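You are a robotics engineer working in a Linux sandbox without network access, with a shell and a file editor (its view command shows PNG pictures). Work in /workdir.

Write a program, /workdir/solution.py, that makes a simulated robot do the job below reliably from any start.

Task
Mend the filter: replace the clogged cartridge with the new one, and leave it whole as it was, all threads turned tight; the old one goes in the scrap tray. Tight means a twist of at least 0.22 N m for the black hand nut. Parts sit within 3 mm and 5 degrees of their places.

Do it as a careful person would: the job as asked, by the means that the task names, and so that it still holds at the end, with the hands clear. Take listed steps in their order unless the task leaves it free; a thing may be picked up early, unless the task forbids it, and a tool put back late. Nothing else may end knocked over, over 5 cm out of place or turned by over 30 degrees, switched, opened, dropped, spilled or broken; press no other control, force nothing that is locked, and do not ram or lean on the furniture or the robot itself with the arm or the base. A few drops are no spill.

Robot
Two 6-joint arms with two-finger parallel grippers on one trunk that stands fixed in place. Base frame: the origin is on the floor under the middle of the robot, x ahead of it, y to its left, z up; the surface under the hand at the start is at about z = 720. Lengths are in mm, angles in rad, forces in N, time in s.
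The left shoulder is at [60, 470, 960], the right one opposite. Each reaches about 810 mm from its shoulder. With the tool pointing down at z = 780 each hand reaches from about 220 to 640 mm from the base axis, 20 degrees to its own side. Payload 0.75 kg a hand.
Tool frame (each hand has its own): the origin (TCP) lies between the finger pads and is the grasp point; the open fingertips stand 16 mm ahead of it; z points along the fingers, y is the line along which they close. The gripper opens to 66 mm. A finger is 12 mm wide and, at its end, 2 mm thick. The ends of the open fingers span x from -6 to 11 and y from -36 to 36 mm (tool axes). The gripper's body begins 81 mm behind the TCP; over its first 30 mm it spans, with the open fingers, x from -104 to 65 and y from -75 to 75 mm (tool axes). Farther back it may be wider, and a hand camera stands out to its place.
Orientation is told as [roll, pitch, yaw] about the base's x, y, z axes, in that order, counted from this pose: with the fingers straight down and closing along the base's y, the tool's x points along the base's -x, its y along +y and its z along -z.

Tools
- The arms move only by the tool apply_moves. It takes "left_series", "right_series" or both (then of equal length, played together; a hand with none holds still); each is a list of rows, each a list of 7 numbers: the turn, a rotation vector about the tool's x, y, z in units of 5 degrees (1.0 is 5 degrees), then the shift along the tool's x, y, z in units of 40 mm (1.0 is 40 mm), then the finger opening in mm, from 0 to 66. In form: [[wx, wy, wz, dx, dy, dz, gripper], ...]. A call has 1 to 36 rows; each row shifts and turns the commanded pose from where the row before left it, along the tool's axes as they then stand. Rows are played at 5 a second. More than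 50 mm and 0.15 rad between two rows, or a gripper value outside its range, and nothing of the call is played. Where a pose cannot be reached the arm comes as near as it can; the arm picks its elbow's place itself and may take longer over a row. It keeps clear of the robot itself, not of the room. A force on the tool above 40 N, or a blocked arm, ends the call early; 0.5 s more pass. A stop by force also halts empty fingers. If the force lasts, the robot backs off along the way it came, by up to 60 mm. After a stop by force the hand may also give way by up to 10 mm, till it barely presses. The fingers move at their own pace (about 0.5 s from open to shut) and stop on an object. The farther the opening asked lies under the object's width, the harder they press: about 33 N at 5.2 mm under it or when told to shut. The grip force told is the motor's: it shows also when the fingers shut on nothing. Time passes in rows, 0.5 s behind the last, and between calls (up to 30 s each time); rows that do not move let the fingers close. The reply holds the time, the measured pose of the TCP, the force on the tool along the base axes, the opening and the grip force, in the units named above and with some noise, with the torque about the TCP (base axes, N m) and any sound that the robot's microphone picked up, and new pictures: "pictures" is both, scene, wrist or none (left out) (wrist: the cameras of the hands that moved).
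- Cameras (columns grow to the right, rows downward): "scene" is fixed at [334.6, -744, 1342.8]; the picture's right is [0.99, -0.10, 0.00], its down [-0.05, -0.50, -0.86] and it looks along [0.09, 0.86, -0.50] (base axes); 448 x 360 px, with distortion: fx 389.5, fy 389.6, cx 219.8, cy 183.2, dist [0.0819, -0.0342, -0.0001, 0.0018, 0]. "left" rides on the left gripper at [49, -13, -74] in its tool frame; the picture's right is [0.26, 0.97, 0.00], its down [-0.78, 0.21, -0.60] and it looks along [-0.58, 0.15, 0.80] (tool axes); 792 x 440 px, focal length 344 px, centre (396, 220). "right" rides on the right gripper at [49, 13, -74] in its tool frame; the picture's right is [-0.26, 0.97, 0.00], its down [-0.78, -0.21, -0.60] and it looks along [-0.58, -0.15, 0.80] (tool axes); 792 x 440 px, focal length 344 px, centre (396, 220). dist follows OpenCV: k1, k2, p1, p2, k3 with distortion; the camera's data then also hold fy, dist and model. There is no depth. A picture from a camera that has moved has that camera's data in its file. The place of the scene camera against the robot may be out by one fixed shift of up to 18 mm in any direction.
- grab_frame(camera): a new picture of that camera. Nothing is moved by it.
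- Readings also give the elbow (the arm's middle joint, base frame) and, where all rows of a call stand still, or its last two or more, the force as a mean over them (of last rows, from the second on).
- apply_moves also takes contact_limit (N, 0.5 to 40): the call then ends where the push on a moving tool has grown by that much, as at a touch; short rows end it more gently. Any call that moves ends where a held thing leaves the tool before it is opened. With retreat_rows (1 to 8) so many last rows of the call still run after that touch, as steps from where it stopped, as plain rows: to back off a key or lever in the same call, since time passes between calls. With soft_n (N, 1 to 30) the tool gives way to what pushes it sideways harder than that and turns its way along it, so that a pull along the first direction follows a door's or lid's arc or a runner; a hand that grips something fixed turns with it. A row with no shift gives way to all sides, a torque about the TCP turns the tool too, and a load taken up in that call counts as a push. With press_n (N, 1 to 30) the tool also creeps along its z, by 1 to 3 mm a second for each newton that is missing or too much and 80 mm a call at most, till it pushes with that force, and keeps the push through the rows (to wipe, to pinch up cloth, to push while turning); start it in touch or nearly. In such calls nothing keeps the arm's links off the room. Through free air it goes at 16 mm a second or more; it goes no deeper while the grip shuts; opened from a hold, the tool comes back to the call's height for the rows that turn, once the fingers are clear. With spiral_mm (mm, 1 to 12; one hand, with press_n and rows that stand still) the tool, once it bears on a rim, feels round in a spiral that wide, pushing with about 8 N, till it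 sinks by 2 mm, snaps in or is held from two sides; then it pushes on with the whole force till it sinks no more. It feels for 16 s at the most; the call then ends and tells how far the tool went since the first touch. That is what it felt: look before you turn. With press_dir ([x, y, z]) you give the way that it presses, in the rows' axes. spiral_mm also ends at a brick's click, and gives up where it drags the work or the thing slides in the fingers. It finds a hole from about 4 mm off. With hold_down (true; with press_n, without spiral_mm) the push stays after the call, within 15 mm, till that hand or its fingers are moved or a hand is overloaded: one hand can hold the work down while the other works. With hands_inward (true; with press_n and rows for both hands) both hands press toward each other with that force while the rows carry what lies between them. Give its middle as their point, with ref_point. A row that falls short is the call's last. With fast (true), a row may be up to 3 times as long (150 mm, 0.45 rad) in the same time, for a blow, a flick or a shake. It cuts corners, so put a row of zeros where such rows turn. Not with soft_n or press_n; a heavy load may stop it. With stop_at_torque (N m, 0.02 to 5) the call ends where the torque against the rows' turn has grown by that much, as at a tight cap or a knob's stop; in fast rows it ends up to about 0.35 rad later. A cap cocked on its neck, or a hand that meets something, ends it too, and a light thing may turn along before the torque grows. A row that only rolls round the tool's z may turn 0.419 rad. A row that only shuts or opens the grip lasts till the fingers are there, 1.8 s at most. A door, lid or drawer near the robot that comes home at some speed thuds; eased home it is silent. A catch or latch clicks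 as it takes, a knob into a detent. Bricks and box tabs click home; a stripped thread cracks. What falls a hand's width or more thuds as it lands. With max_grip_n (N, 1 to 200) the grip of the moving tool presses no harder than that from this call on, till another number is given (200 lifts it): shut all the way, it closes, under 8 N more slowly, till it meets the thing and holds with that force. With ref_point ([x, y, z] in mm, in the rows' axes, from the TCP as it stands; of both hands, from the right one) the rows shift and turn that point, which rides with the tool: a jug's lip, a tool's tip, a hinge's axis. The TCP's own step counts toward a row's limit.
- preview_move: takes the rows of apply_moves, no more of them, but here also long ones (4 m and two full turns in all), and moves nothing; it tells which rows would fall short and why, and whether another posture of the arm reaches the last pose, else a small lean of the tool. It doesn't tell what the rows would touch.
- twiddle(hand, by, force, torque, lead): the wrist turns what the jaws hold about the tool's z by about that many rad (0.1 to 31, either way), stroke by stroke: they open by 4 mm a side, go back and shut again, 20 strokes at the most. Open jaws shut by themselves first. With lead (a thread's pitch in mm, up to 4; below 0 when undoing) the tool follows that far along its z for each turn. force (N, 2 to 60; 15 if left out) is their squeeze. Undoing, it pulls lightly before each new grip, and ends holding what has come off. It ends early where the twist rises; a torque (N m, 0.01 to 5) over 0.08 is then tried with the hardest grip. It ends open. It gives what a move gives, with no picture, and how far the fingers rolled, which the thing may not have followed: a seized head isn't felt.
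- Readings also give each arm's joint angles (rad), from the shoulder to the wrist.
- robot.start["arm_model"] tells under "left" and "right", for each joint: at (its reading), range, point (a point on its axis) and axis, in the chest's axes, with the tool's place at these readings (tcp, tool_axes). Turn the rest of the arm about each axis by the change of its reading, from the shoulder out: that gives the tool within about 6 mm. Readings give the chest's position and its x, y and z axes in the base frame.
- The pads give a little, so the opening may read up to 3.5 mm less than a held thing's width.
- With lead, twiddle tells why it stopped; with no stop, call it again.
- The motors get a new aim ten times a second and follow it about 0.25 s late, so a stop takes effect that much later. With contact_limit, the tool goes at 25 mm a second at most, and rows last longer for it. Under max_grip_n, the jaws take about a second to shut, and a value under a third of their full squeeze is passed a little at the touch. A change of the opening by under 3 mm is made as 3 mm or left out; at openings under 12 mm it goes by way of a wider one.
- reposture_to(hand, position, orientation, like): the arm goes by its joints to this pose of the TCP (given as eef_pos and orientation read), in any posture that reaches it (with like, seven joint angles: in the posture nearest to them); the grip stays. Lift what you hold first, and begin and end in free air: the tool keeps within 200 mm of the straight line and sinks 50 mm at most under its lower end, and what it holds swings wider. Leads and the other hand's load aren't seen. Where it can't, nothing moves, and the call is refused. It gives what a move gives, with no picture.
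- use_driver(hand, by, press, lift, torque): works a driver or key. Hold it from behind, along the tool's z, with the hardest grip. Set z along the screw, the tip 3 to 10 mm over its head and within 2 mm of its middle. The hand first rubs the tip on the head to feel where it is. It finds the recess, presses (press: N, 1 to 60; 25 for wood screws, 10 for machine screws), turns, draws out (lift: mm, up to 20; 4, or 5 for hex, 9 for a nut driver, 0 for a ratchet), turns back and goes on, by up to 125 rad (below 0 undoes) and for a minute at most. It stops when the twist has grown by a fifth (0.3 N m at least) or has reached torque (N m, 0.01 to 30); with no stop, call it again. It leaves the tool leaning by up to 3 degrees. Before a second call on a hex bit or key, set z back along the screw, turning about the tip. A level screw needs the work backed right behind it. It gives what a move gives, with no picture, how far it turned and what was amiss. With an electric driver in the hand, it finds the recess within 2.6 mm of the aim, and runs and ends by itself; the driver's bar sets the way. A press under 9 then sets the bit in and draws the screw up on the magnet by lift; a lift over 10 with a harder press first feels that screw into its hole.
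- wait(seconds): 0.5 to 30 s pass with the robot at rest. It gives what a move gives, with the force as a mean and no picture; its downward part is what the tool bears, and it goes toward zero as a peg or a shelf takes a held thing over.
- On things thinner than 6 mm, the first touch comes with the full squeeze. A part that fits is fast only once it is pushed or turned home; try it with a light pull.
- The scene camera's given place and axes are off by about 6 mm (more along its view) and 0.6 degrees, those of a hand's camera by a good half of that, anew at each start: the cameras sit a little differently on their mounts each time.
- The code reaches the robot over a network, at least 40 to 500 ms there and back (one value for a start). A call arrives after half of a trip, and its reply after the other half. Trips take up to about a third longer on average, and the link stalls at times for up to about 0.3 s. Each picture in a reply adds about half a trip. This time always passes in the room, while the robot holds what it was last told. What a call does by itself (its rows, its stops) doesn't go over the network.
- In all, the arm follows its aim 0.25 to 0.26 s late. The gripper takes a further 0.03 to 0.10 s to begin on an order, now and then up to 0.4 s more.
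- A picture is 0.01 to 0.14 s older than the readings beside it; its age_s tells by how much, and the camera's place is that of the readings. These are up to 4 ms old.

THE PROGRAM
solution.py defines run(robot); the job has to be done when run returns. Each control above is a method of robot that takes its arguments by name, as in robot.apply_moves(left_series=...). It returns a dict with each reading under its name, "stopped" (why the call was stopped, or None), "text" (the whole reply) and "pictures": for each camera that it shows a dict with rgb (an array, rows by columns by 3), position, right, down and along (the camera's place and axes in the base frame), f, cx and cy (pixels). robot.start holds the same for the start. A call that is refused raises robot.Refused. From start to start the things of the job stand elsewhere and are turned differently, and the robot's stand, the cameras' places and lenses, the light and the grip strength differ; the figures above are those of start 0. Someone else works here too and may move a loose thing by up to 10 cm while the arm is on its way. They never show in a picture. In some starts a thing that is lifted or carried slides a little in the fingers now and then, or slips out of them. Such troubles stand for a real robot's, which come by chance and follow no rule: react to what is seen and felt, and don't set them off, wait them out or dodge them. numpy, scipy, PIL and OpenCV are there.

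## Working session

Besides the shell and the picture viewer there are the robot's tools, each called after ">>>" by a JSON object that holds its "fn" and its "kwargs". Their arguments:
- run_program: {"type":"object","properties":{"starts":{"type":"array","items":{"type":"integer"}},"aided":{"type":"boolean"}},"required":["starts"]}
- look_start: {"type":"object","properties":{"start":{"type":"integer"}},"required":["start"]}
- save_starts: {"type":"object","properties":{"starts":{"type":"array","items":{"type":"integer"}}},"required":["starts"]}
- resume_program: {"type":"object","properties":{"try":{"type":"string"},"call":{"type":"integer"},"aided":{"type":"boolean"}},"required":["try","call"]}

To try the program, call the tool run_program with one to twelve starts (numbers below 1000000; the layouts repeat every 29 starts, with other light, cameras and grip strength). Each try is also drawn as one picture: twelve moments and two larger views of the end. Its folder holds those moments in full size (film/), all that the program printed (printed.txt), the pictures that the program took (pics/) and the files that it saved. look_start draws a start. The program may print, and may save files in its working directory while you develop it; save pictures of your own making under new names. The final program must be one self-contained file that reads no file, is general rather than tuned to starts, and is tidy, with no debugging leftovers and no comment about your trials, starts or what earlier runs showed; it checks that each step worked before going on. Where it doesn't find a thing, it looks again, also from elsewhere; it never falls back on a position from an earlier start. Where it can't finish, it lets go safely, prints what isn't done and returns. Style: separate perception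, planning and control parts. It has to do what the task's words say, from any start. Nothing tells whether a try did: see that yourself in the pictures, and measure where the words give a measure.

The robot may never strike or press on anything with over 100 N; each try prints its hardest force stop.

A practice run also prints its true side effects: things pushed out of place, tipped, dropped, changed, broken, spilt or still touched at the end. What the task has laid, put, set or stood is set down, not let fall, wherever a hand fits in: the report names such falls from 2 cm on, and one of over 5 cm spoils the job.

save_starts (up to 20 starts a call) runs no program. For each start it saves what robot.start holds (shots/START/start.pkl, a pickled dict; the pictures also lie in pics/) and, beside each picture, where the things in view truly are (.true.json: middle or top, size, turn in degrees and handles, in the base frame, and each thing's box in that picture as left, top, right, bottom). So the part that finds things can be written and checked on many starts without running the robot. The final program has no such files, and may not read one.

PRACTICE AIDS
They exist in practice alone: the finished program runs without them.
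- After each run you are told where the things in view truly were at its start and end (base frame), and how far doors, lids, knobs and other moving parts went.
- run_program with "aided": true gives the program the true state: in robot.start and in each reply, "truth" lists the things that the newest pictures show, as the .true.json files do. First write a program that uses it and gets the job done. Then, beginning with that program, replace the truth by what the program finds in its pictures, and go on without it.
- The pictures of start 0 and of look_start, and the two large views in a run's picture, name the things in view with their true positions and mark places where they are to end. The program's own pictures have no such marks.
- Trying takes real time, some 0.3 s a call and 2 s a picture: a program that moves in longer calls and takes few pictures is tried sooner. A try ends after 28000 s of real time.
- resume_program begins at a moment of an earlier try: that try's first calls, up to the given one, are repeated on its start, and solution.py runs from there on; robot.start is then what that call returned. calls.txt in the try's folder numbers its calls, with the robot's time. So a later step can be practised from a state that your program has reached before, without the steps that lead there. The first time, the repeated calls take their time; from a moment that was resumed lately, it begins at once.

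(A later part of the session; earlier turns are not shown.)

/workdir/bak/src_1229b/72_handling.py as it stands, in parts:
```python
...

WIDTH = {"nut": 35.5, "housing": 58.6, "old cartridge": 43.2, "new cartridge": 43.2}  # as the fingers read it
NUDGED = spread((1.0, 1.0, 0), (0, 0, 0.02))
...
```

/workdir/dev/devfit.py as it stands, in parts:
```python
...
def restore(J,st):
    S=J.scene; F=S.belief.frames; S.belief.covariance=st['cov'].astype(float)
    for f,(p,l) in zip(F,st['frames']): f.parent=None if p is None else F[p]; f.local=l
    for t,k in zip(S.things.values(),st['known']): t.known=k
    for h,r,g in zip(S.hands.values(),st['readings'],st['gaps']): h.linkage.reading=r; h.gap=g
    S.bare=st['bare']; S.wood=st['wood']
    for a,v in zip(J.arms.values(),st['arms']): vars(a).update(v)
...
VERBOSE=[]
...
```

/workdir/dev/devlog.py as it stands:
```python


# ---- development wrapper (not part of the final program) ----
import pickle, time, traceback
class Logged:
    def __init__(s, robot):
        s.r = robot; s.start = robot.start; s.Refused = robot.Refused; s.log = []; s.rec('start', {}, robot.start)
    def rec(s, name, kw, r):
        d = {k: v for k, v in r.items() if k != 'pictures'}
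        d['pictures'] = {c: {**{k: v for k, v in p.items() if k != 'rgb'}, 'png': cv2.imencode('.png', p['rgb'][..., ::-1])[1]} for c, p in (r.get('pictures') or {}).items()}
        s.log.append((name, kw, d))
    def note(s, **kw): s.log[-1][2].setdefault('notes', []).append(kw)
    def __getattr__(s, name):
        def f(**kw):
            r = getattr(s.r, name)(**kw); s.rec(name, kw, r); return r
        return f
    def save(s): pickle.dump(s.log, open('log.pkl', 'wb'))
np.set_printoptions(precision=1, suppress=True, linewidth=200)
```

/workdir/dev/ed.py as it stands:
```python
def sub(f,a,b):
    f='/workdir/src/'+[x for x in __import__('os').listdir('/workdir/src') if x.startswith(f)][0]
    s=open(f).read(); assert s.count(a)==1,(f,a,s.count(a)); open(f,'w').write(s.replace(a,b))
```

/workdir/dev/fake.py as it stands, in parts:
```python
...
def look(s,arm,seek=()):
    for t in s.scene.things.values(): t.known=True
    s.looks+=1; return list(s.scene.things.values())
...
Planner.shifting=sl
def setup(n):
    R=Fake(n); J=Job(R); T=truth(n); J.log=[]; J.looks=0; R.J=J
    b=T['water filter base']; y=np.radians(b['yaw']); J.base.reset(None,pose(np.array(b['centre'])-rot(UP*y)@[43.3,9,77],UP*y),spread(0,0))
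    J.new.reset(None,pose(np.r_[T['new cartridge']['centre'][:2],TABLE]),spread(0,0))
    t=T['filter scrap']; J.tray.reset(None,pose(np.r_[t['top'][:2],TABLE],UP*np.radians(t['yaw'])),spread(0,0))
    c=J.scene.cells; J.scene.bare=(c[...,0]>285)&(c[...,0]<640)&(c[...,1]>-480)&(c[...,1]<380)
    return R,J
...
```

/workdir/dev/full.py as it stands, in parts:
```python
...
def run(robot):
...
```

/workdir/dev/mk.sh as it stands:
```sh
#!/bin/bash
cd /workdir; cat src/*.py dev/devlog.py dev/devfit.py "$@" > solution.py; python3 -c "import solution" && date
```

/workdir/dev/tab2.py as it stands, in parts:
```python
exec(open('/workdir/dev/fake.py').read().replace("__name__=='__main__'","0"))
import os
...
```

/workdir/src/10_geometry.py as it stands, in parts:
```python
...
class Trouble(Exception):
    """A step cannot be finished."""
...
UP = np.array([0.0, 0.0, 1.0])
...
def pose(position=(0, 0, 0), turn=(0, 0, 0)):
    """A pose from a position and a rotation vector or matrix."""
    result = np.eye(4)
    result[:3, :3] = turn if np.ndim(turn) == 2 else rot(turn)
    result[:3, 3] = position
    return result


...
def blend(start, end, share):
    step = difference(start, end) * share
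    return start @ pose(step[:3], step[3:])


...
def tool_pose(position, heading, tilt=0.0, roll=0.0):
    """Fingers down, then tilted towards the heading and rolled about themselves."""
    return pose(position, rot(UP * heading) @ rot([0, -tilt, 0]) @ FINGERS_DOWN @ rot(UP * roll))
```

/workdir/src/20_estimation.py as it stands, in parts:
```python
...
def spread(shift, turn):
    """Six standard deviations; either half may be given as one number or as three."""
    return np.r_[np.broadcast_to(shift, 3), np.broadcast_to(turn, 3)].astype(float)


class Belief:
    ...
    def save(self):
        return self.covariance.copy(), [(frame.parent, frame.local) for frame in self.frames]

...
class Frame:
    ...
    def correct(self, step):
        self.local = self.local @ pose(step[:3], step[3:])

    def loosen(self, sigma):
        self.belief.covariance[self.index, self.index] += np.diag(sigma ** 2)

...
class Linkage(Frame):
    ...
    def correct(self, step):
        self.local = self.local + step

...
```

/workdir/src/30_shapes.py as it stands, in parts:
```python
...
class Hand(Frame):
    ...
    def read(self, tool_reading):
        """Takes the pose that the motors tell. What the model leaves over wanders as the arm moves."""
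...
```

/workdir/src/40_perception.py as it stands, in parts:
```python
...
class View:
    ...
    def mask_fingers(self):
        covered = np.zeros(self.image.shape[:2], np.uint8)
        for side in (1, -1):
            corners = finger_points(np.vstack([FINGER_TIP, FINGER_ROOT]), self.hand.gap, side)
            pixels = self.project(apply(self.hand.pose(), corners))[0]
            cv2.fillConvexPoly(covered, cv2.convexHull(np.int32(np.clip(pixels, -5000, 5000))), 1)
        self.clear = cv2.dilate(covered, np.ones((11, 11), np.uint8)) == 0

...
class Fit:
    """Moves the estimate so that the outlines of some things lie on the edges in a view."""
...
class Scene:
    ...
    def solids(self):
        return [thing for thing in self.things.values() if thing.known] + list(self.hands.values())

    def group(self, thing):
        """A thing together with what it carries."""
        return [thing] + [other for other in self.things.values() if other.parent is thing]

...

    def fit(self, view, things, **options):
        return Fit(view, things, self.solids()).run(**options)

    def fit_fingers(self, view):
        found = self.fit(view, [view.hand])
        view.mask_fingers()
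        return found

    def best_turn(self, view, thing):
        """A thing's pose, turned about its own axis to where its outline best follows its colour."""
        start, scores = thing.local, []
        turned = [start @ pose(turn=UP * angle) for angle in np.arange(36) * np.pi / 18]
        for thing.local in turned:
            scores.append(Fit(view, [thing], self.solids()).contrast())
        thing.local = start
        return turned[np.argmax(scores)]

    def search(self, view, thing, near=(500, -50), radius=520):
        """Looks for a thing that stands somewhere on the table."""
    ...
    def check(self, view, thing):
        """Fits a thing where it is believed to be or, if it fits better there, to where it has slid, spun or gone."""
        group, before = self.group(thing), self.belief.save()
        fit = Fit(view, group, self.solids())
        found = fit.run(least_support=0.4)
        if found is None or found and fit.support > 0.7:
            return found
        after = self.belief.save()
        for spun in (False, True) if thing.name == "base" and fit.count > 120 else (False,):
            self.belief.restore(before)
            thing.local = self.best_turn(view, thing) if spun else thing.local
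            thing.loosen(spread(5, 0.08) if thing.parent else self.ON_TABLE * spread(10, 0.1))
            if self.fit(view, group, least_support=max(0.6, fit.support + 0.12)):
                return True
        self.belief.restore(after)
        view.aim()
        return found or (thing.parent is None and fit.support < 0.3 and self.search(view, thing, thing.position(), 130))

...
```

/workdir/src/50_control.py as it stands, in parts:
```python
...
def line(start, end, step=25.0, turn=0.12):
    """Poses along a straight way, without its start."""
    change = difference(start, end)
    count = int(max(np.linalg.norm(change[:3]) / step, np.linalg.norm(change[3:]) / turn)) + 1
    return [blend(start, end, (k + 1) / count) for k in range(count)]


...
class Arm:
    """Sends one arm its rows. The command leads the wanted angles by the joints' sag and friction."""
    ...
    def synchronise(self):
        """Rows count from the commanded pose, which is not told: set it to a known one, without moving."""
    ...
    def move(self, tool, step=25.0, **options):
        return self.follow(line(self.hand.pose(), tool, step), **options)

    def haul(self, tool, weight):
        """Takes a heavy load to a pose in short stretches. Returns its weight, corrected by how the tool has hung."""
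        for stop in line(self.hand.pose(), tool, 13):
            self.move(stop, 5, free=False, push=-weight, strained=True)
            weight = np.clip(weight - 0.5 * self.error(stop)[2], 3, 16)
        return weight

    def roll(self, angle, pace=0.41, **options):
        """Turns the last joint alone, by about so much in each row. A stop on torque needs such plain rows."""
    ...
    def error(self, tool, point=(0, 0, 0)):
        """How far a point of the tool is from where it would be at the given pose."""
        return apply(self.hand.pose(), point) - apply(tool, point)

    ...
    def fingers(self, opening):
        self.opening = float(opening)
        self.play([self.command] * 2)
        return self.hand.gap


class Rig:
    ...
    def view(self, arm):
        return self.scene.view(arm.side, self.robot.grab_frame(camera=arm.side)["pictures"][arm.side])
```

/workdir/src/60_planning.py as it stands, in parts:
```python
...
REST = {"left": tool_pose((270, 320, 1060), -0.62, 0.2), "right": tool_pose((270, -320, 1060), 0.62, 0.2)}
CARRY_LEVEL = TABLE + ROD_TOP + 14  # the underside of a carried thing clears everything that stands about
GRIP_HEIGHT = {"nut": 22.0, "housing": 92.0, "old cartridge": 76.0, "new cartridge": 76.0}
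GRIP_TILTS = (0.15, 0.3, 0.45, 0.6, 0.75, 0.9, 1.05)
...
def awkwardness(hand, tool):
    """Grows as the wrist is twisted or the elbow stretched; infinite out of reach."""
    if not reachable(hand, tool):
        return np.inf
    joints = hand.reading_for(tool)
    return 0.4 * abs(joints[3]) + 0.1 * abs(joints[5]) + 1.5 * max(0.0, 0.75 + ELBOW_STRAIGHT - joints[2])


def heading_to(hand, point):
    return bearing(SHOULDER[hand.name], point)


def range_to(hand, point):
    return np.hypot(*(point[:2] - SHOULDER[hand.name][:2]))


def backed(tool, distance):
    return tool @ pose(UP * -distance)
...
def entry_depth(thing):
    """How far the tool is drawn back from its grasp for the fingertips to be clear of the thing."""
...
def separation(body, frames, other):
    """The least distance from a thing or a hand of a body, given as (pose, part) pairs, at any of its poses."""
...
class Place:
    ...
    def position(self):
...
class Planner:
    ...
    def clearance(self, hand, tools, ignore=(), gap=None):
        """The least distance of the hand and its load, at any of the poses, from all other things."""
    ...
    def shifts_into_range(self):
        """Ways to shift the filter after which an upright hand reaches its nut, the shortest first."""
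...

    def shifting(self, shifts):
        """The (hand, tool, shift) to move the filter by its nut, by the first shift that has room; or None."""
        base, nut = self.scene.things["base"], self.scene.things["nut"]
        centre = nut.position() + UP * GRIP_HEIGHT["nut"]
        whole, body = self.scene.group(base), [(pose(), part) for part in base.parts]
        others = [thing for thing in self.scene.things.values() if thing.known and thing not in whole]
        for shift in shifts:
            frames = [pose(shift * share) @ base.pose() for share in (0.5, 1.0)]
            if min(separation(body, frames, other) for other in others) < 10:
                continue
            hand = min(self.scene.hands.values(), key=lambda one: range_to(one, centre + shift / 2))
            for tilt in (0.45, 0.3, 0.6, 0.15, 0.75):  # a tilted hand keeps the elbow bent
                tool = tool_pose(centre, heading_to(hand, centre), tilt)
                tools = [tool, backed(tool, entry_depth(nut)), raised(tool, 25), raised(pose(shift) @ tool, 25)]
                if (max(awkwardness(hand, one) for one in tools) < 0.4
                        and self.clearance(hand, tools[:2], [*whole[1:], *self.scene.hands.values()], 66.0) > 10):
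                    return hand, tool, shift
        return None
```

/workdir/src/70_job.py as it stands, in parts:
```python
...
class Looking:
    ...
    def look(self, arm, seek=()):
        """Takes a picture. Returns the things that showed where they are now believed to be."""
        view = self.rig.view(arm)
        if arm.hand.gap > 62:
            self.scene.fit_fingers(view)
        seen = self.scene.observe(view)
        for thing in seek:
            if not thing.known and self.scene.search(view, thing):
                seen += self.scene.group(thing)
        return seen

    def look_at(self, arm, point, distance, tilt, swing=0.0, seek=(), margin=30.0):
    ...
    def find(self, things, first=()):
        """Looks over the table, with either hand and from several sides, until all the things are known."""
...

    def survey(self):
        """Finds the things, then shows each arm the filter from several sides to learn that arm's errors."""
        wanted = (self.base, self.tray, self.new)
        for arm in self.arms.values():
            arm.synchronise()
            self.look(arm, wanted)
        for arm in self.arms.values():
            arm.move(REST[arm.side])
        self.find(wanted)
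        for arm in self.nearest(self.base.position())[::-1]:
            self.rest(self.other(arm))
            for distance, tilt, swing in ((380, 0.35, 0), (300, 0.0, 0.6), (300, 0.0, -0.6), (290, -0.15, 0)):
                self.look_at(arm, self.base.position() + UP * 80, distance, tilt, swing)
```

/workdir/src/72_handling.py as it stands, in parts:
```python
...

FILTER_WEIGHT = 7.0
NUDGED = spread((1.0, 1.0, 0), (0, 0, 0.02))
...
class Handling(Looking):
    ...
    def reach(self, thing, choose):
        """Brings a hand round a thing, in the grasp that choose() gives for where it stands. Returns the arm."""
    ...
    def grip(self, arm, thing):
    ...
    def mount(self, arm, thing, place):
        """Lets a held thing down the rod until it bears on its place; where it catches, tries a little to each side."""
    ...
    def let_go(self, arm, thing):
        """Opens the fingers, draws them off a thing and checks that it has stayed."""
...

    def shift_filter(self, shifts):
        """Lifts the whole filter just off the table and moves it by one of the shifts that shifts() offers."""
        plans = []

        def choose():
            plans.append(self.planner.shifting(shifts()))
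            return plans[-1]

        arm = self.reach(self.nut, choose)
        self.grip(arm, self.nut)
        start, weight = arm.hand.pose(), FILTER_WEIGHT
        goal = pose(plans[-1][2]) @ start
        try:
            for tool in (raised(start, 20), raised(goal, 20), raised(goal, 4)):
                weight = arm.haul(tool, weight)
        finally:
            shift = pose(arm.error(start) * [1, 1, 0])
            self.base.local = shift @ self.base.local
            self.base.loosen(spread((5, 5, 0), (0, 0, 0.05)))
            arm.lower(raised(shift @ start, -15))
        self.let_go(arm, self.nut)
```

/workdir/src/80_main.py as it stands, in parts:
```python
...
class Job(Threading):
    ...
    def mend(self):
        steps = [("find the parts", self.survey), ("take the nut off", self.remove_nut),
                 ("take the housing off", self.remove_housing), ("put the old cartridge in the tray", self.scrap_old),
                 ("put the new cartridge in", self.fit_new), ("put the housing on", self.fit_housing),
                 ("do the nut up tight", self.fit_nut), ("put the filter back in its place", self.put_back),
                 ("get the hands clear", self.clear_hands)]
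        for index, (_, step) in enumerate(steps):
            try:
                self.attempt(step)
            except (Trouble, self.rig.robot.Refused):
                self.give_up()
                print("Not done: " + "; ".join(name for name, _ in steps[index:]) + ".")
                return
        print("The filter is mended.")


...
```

```bash
cd /workdir && export OMP_NUM_THREADS=1 && python3 - <<'E'
exec(open('/workdir/dev/ed.py').read())
sub('50','''    def haul(self, tool, weight):
        """Takes a heavy load to a pose in short stretches. Returns its weight, corrected by how the tool has hung."""
        for stop in line(self.hand.pose(), tool, 13):
            self.move(stop, 5, free=False, push=-weight, strained=True)
            weight = np.clip(weight - 0.5 * self.error(stop)[2], 3, 16)
        return weight

''','')
s=open('src/72_handling.py').read(); i=s.index('    def shift_filter')
s=s[:i]+'''    def shift_filter(self, shifts):
        """Slides the whole filter by one of the shifts that shifts() offers, held low so that it does not tip."""
        plans = []

        def choose():
            plans.append(self.planner.shifting(shifts()))
            return plans[-1]

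        arm = self.reach(self.base, choose)
        self.grip(arm, self.base)
        start = arm.hand.pose()
        try:
            arm.move(pose(plans[-1][2]) @ start, 4, free=False, push=-EASING_LIFT)
        finally:
            self.base.local = pose(arm.error(start) * [1, 1, 0]) @ self.base.local
            self.base.loosen(spread((5, 5, 0), (0, 0, 0.05)))
        self.let_go(arm, self.base)
'''
s=s.replace('FILTER_WEIGHT = 7.0','EASING_LIFT = 4.0  # N taken off the filter\'s weight while it is slid')
open('src/72_handling.py','w').write(s)
sub('30','WIDTH = {"nut": 35.5, "housing": 58.6, "old cartridge": 43.2, "new cartridge": 43.2}  # as the fingers read it',
 '# What the fingers read in a grip; the base is gripped by the housing that is screwed onto it.\nWIDTH = {"nut": 35.5, "housing": 58.6, "base": 58.6, "old cartridge": 43.2, "new cartridge": 43.2}')
sub('60','"housing": 92.0, "old','"housing": 92.0, "base": 102.0, "old')
s=open('src/60_planning.py').read(); i=s.index('    def shifting(')
s=s[:i]+'''    def shifting(self, shifts):
        """The (hand, tool, shift) to slide the filter with, by the first shift that has room; or None."""
        base = self.scene.things["base"]
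        centre = base.position() + UP * GRIP_HEIGHT["base"]
        whole, body = self.scene.group(base), [(pose(), part) for part in base.parts]
        others = [thing for thing in self.scene.things.values() if thing.known and thing not in whole]
        for shift in shifts:
            frames = [pose(shift * share) @ base.pose() for share in (0.5, 1.0)]
            if min(separation(body, frames, other) for other in others) < 10:
                continue
            hand = min(self.scene.hands.values(), key=lambda one: range_to(one, centre + shift / 2))
            for tilt in (0.45, 0.3, 0.6, 0.15):  # a tilted hand keeps the elbow bent
                tool = tool_pose(centre, heading_to(hand, centre), tilt)
                tools = [tool, backed(tool, entry_depth(base)), pose(shift) @ tool]
                if (max(awkwardness(hand, one) for one in tools) < 0.4
                        and self.clearance(hand, tools[:2], [*whole[1:], *self.scene.hands.values()], 66.0) > 5):
                    return hand, tool, shift
        return None
'''
open('src/60_planning.py','w').write(s)
sub('40','''    def fit_fingers(self, view):
        found = self.fit(view, [view.hand])
        view.mask_fingers()
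        return found
''','''    def fit_fingers(self, view):
        """How the camera sits on its hand, by the open fingers' outline: (support, belief); nothing is changed.

        A lit pad has an inner edge that looks much like the outline, so the fit is begun from many sides.
        """
        saved = self.belief.save()
        best = (0.0, saved)
        for shift in product((-5, 0, 5), repeat=3):
            view.hand.mount.correct(np.r_[shift, 0, 0, 0])
            fit = Fit(view, [view.hand], [])
            if fit.run(reach=10) and fit.support > best[0]:
                best = (fit.support, self.belief.save())
            self.belief.restore(saved)
        return best
''')
sub('40','''            if self.fit(view, group, least_support=max(0.6, fit.support + 0.12)):''','''            if Fit(view, group, self.solids()).run(least_support=max(0.6, found * fit.support + 0.12)):''')
sub('40','''    def fit(self, view, things, **options):
        return Fit(view, things, self.solids()).run(**options)

''','')
sub('70','''        if arm.hand.gap > 62:
            self.scene.fit_fingers(view)
''','')
sub('70','''    def survey(self):
        """Finds the things, then shows each arm the filter from several sides to learn that arm's errors."""
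        wanted = (self.base, self.tray, self.new)
        for arm in self.arms.values():
            arm.synchronise()
            self.look(arm, wanted)
        for arm in self.arms.values():
            arm.move(REST[arm.side])
        self.find(wanted)
''','''    def calibrate(self):
        """Learns how each camera sits on its hand, from the clearest of several pictures of the fingers."""
        for arm in self.arms.values():
            arm.synchronise()
            arm.move(REST[arm.side])
        for arm in self.arms.values():
            fits = []
            for roll in (0.7, -0.7, 0.0, 1.4, -1.4):
                arm.move(REST[arm.side] @ pose(turn=UP * roll))
                fits.append(self.scene.fit_fingers(self.rig.view(arm)))
                support, belief = max(fits, key=lambda fit: fit[0])
                if len(fits) >= 3 and support > 0.93:
                    break
            if support < 0.75:
                raise Trouble(f"the {arm.side} camera does not show its fingers")
            self.scene.belief.restore(belief)
            arm.move(REST[arm.side])

    def survey(self):
        """Finds the things, then shows each arm the filter from several sides to learn that arm's errors."""
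        wanted = (self.base, self.tray, self.new)
        for arm in self.arms.values():
            self.look(arm, wanted)
        self.find(wanted)
''')
sub('80','''        steps = [("find the parts", self.survey), ("take the nut off", self.remove_nut),
''','''        steps = [("set the cameras up", self.calibrate), ("find the parts", self.survey),
                 ("take the nut off", self.remove_nut),
''')
s=open('dev/fake.py').read()
s=s.replace("def setup(n):","Looking.calibrate=lambda s:[(a.synchronise(),a.move(REST[a.side])) for a in s.arms.values()]\ndef setup(n):")
open('dev/fake.py','w').write(s)
E
(timeout 560 python3 dev/fake.py 5 15 22 2>&1 | grep -v "^[0-9]" | tail -12) & (timeout 560 python3 dev/fake.py 11 18 2>&1 | grep -v "^[0-9]"| tail -8); wait; cat dev/snap.py; sed -n 22,32p runs/024_start63/calls.txt | cut -c1-100
```

```text
   slide ('left', np.float64(0.45), [-0.89, 0.66, 1.47, -0.0, 0.56, 0.0], array([-14.9,  18.3,   0. ]))
   slide ('left', np.float64(0.45), [-0.89, 0.59, 1.6, -0.0, 0.5, 0.0], array([ 14.9, -18.3,   0. ]))
The filter is mended.
   slide ('left', np.float64(0.45), [-0.83, 0.66, 1.47, 0.0, 0.56, -0.0], array([-16.4,  17.9,   0. ]))
   slide ('left', np.float64(0.45), [-0.83, 0.59, 1.6, 0.0, 0.5, -0.0], array([ 16.4, -17.9,   0. ]))
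The filter is mended.
   slide ('left', np.float64(0.45), [-0.65, 0.7, 1.39, 0.0, 0.6, 0.0], array([-30.5,  23.3,   0. ]))
   slide ('left', np.float64(0.45), [-0.65, 0.59, 1.6, 0.0, 0.5, 0.0], array([ 30.5, -23.3,   0. ]))
The filter is mended.
   slide ('left', np.float64(0.45), [-0.66, 0.73, 1.33, -0.0, 0.63, 0.0], array([-38.2,  29.5,   0. ]))
   slide ('left', np.float64(0.45), [-0.66, 0.59, 1.6, 0.0, 0.5, -0.0], array([ 38.2, -29.5,   0. ]))
The filter is mended.
   slide ('left', np.float64(0.45), [-0.83, 0.69, 1.41, -0.0, 0.59, 0.0], array([-23.6,  25.7,   0. ]))
   slide ('left', np.float64(0.45), [-0.83, 0.59, 1.6, -0.0, 0.5, 0.0], array([ 23.6, -25.7,   0. ]))
The filter is mended.
# usage: snap.py RUN INDEX  -> dev/snapdata.py holding the state at that look
exec(open('/workdir/dev/core.py').read())
import base64,zlib
L=load(sys.argv[1]); i=int(sys.argv[2]); st=[n['state'] for n in L[i][2]['notes'] if 'state' in n][-1]
if 'arms' not in st:
    cmd={}
    for nm,kw,d in L[:i+1]:
        if nm=='reposture_to': cmd[kw['hand']]=pose(kw['position'],Rotation.from_euler('xyz',kw['orientation']).as_matrix()@FINGERS_DOWN)
        if nm=='apply_moves':
            for h in HANDS:
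                for r in kw.get(h+'_series',[]): cmd[h]=cmd[h]@pose(np.array(r[3:6])*40,np.array(r[:3])*np.radians(5))
    st['arms']=[dict(command=cmd[h],command_known=True,opening=float(round(g))) for h,g in zip(HANDS,st['gaps'])]
    bare=False
    for j in range(8,30):
        if L[j][2].get('notes'):
            S,v=at(L,j); px=v.project(S.cells)[0]; bare=bare|(v.shows(px)&(sample(v.maps['wood'],px)>.7))
    st['bare']=bare; st['wood']=S.wood
def plain(x):
    if isinstance(x,np.ndarray): return ('nd',x.tolist(),str(x.dtype))
    if isinstance(x,np.generic): return x.item()
    if isinstance(x,dict): return {k:plain(v) for k,v in x.items()}
    if isinstance(x,(list,tuple)): return [plain(v) for v in x]
    return x
open('/workdir/dev/snapdata.py','w').write('''import base64,zlib
def unplain(x):
    if isinstance(x,tuple): return np.array(x[1],x[2])
    if isinstance(x,dict): return {k:unplain(v) for k,v in x.items()}
    if isinstance(x,list): return [unplain(v) for v in x]
    return x
SNAP=unplain(pickle.loads(zlib.decompress(base64.b64decode(%r))))
'''%base64.b64encode(zlib.compress(pickle.dumps(plain(st),2))))
cv2.imwrite('/workdir/dev/bare.png',cv2.resize(st['bare'].astype(np.uint8)*255,None,fx=5,fy=5,interpolation=0))
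22 41.2 s reposture_to
23 44.9 s apply_moves
24 45.0 s grab_frame
25 48.1 s apply_moves
26 48.3 s grab_frame
27 49.7 s reposture_to
28 51.8 s apply_moves
29 51.9 s grab_frame
30 54.1 s apply_moves
31 54.3 s grab_frame
32 56.2 s apply_moves
```

```bash
cd /workdir && export OMP_NUM_THREADS=1 && python3 dev/snap.py 024_start63 26 && cat > dev/exp.py <<'E'
VERBOSE[:]=[]
def resumed(J):
    global EASING_LIFT
    home=J.base.position(); mv=Arm.move
    def move(s,tool,step=25.,**k):
        if 'push' not in k: return mv(s,tool,step,**k)
        st=s.hand.pose()
        for sh in (.5,1):
            mv(s,blend(st,tool,sh),step,strained=True,**k); J.rig.robot.grab_frame(camera='right')
    Arm.move=move
    J.look_at(J.arms['right'],J.base.position()+UP*80,330,.42,margin=75); rest=J.rest
    J.rest=lambda a:None
    for EASING_LIFT in (0.001,4):
        J.shift_filter(lambda:[s*1.3 for s in J.planner.shifts_into_range()])
        J.shift_filter(lambda:[home-J.base.position()])
E
dev/mk.sh dev/snapdata.py dev/full.py dev/exp.py
```

```text
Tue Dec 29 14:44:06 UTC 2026
```

>>> {"fn": "resume_program", "kwargs": {"try": "024_start63", "call": 25, "aided": true}}

```text
start 63: the program ran to its end; ended at 145 s after 71 calls; force stops 0; side effects: none; picture: runs/025_start63/film.png
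truly, at the start (base frame, mm): water filter base middle [511.0, 73.0, 797.0], turned -122.0 degrees; new cartridge middle [413.0, -91.0, 770.0], turned -1.0 degrees; clear filter housing middle [526.0, 114.0, 805.0], turned -122.0 degrees; black hand nut middle [526.0, 114.0, 877.0], turned -122.0 degrees; clogged cartridge middle [526.0, 114.0, 804.0], turned -122.0 degrees; filter scrap top [610.0, 290.0, 724.0], turned -87.0 degrees
truly, at the end (base frame, mm): water filter base middle [494.0, 86.0, 797.0], turned -122.0 degrees; new cartridge middle [413.0, -91.0, 770.0], turned -1.0 degrees; clear filter housing middle [508.0, 127.0, 805.0], turned -122.0 degrees; black hand nut middle [508.0, 127.0, 877.0], turned -122.0 degrees; clogged cartridge middle [509.0, 127.0, 804.0], turned -121.0 degrees; filter scrap top [610.0, 290.0, 724.0], turned -87.0 degrees; scrap tray middle [610.0, 290.0, 737.0], turned -87.0 degrees; leaflet middle [876.0, 162.0, 853.0], turned -84.0 degrees
settles [8 4] calls 72 t 145.0

AT []
```

```bash
cd /workdir && wc -l src/*.py && python3 dev/tr.py 025_start63 0 72 | cut -c1-170
```

```text
  129 src/10_geometry.py
  101 src/20_estimation.py
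  166 src/30_shapes.py
  373 src/40_perception.py
  207 src/50_control.py
  258 src/60_planning.py
   96 src/70_job.py
  211 src/72_handling.py
  145 src/74_threading.py
  113 src/80_main.py
 1799 total
0 start
1 r n15 roll -0.25 g66 pos [325.7 -71.9 935.3] F [-3 -3 -3.] Tz 0.11 q5 0.19 gap 66.0 
2 look r rod [526.3 114.5 720 ] y-122 t0 N [526 114 877.] y-122 t0 H [526 114 805.] y-122 t0 est [523.4 116.4] y-122 nh -0.1
3 reposture_to
4 l n7 roll -0.01 g66 pos [475.6 155.9 955.7] F [1 -0 -2.] Tz 0.03 q5 -0.03 gap 66.0 
5 look l rod [526.3 114.5 720 ] y-122 t0 N [526 114 877.] y-122 t0 H [526 114 805.] y-122 t0 est [523.4 116.3] y-122 nh -0.1
6 l n6 roll -0.00 g66 pos [498.1 138.7 900.3] F [-5 3 -2.] Tz 0.00 q5 -0.04 gap 66.0 
7 look l rod [526.3 114.5 720 ] y-122 t0 N [526 114 877.] y-122 t0 H [526 114 805.] y-122 t0 est [523.4 116.3] y-122 nh -0.1
8 l n4 roll 0.00 g66 pos [499.1 137.9 896 ] F [-5 4 -2.] Tz 0.06 q5 -0.04 gap 66.0 
9 l n6 roll -0.00 g66 pos [507.4 132.9 876.2] F [-5 4 -3.] Tz 0.05 q5 -0.03 gap 66.0 
10 l n9 roll -0.00 g66 pos [527.9 117.9 826.6] F [-8 5 -2.] Tz -0.01 q5 -0.03 gap 66.0 
11 l n2 roll 0.00 g0 pos [527.5 116.6 826.7] F [2 -4 2.] Tz 0.14 q5 -0.04 gap 58.6 
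12 l n10 roll 0.00 g0 pos [511.9 127 832.4] F [15 -12 -4.] Tz 0.02 q5 -0.04 gap 58.6 
13 look r rod [513.3 122.5 727 ] y-122 t10 N [501 129 882.] y-122 t10 H [512 123 811.] y-122 t10
14 l n11 roll -0.01 g0 pos [495.1 139.9 833.6] F [14 -11 -2.] Tz -0.13 q5 -0.07 gap 58.6 
15 look r rod [497.3 134.5 729 ] y-122 t13 N [481 144 882.] y-122 t13 H [496 135 812.] y-122 t13
16 l n1 roll 0.03 g0 pos [494.9 140.1 833.6] F [2 -3 -2.] Tz 0.05 q5 -0.06 gap 58.6 
17 l n2 roll 0.00 g66 pos [495 140.2 833.6] F [2 -0 -2.] Tz 0.06 q5 -0.06 gap 66.0 
18 l n9 roll 0.00 g66 pos [462.2 162.2 912.1] F [4 -4 1.] Tz -0.03 q5 -0.06 gap 66.0 
19 look l rod [513.3 124.5 720 ] y-122 t0 N [513 124 877.] y-122 t0 H [513 124 805.] y-122 t0 est [510.3 127 ] y-122 nh -0.1
20 reposture_to
21 l n5 roll -0.03 g66 pos [461.6 163.6 955.7] F [1 -1 -2.] Tz -0.01 q5 -0.02 gap 66.0 
22 look l rod [513.3 124.5 720 ] y-122 t0 N [513 124 877.] y-122 t0 H [513 124 805.] y-122 t0 est [510.5 126.8] y-122 nh -0.1
23 reposture_to
24 l n6 roll -0.00 g66 pos [484.6 149.3 898.3] F [-7 6 -2.] Tz 0.01 q5 -0.03 gap 66.0 
25 look l rod [513.3 124.5 720 ] y-122 t0 N [513 124 877.] y-122 t0 H [513 124 805.] y-122 t0 est [510.5 126.8] y-122 nh -0.2
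26 l n4 roll 0.00 g66 pos [486.6 148.1 896.9] F [1 0 1.] Tz 0.00 q5 -0.03 gap 66.0 
27 l n6 roll -0.00 g66 pos [494.4 142.1 876.1] F [-4 3 -1.] Tz -0.01 q5 -0.03 gap 66.0 
28 l n9 roll -0.00 g66 pos [515 127.3 824.6] F [-2 2 -2.] Tz 0.02 q5 -0.03 gap 66.0 
29 l n2 roll 0.00 g0 pos [514.3 127.6 824.7] F [-6 5 0.] Tz 0.03 q5 -0.03 gap 58.6 
30 l n7 roll -0.00 g0 pos [521.3 123.4 827.4] F [-17 12 7.] Tz -0.05 q5 -0.02 gap 58.6 
31 look r rod [519.3 121.5 722 ] y-122 t5 N [525 117 880.] y-122 t5 H [519 121 808.] y-122 t5
32 l n7 roll 0.00 g0 pos [528.4 118.4 829.9] F [-14 12 8.] Tz -0.33 q5 -0.03 gap 58.7 
33 look r rod [525.3 117.5 724 ] y-122 t10 N [537 110 882.] y-122 t10 H [526 116 811.] y-122 t10
34 l n1 roll 0.01 g0 pos [528.4 118.5 830 ] F [-0 -0 -1.] Tz -0.09 q5 -0.03 gap 58.7 
35 l n2 roll 0.00 g66 pos [528.4 118.5 830.1] F [-0 0 -2.] Tz 0.02 q5 -0.03 gap 66.0 
36 l n9 roll 0.00 g66 pos [499.9 139.2 907.1] F [4 -3 -2.] Tz 0.02 q5 -0.03 gap 66.0 
37 look l rod [513.3 125.5 720 ] y-122 t0 N [513 125 877.] y-122 t0 H [513 125 805.] y-122 t0 est [509.6 127.2] y-122 nh -0.2
38 reposture_to
39 l n6 roll 0.00 g66 pos [461.2 166.4 954.9] F [-4 4 -4.] Tz -0.02 q5 -0.03 gap 66.0 
40 look l rod [513.3 125.5 720 ] y-122 t0 N [513 125 877.] y-122 t0 H [513 125 805.] y-122 t0 est [509.9 127 ] y-122 nh -0.2
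41 l n6 roll -0.00 g66 pos [482.4 150.9 899.3] F [-5 5 -2.] Tz -0.02 q5 -0.03 gap 66.0 
42 look l rod [513.3 125.5 720 ] y-122 t0 N [513 125 877.] y-122 t0 H [513 125 805.] y-122 t0 est [509.9 127.2] y-122 nh -0.2
43 l n4 roll 0.00 g66 pos [486.3 148.2 896.4] F [6 -4 -0.] Tz 0.02 q5 -0.03 gap 66.0 
44 l n6 roll -0.00 g66 pos [492.2 143.2 875.9] F [-8 4 -2.] Tz 0.00 q5 -0.03 gap 66.0 
45 l n9 roll -0.00 g66 pos [513.8 127.8 824.9] F [-5 4 -2.] Tz 0.02 q5 -0.03 gap 66.0 
46 l n2 roll 0.00 g0 pos [513.8 127.8 825 ] F [-3 3 -0.] Tz -0.10 q5 -0.02 gap 58.6 
47 l n7 roll -0.00 g0 pos [505.7 133.9 825.4] F [16 -12 -6.] Tz -0.01 q5 -0.03 gap 58.6 
48 look r rod [505.3 131.5 720 ] y-122 t1 N [504 131 877.] y-122 t1 H [504 131 805.] y-122 t1
49 l n8 roll -0.00 g0 pos [497.4 139.9 825.7] F [15 -12 -6.] Tz -0.01 q5 -0.03 gap 58.6 
50 look r rod [496.3 137.5 721 ] y-122 t1 N [495 137 878.] y-122 t1 H [496 137 806.] y-122 t1
51 l n1 roll 0.01 g0 pos [497.3 140.1 825.6] F [0 0 1.] Tz 0.01 q5 -0.03 gap 58.6 
52 l n2 roll 0.00 g66 pos [497.5 140.2 825.7] F [-0 1 -3.] Tz 0.05 q5 -0.02 gap 66.0 
53 l n9 roll -0.00 g66 pos [467.2 162.3 902 ] F [1 1 -2.] Tz 0.02 q5 -0.02 gap 66.0 
54 look l rod [497.3 136.5 720 ] y-122 t0 N [497 136 877.] y-122 t0 H [497 136 805.] y-122 t0 est [494.3 138.8] y-122 nh -0.2
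55 reposture_to
56 l n6 roll 0.01 g66 pos [447.7 175.6 957 ] F [6 -6 2.] Tz -0.01 q5 -0.04 gap 66.0 
57 look l rod [497.3 136.5 720 ] y-122 t0 N [497 136 877.] y-122 t0 H [497 136 805.] y-122 t0 est [494.4 138.6] y-122 nh -0.2
58 l n6 roll -0.00 g66 pos [469.1 160.4 894.9] F [-0 -0 -3.] Tz 0.00 q5 -0.02 gap 66.0 
59 look l rod [497.3 136.5 720 ] y-122 t0 N [497 136 877.] y-122 t0 H [497 136 805.] y-122 t0 est [494.3 138.7] y-122 nh -0.2
60 l n4 roll -0.00 g66 pos [470.4 159.4 895.8] F [2 -2 -0.] Tz -0.08 q5 -0.03 gap 66.0 
61 l n6 roll 0.00 g66 pos [477.6 153.4 876.6] F [-3 1 -2.] Tz 0.02 q5 -0.03 gap 66.0 
62 l n9 roll -0.00 g66 pos [498.6 139.9 826.1] F [-2 1 -1.] Tz 0.08 q5 -0.03 gap 66.0 
63 l n2 roll 0.00 g0 pos [498.3 139.5 826.1] F [2 -2 -0.] Tz -0.08 q5 -0.03 gap 58.6 
64 l n9 roll -0.00 g0 pos [515.2 129.2 832.1] F [-15 11 6.] Tz -0.26 q5 -0.05 gap 58.7 
65 look r rod [511.3 128.5 725 ] y-122 t12 N [525 119 882.] y-122 t12 H [513 127 811.] y-122 t12
66 l n9 roll 0.01 g0 pos [529.5 117.8 832.7] F [-14 12 4.] Tz -0.18 q5 -0.03 gap 58.6 
67 look r rod [524.6 117.8 725 ] y-121 t13 N [541 107 882.] y-121 t13 H [527 116 812.] y-121 t13
68 l n1 roll -0.00 g0 pos [529.2 118 832.7] F [-6 4 -1.] Tz 0.03 q5 -0.03 gap 58.6 
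69 l n2 roll 0.00 g66 pos [529.7 118.1 832.9] F [4 -2 -1.] Tz 0.05 q5 -0.03 gap 66.0 
70 l n9 roll 0.00 g66 pos [498.1 140.3 909.9] F [10 -8 -0.] Tz 0.00 q5 -0.03 gap 66.0 
71 look l rod [509.3 127.5 720 ] y-122 t0 N [508 127 877.] y-122 t0 H [508 127 805.] y-122 t0 est [505.6 128.8] y-121 nh -0.2
```

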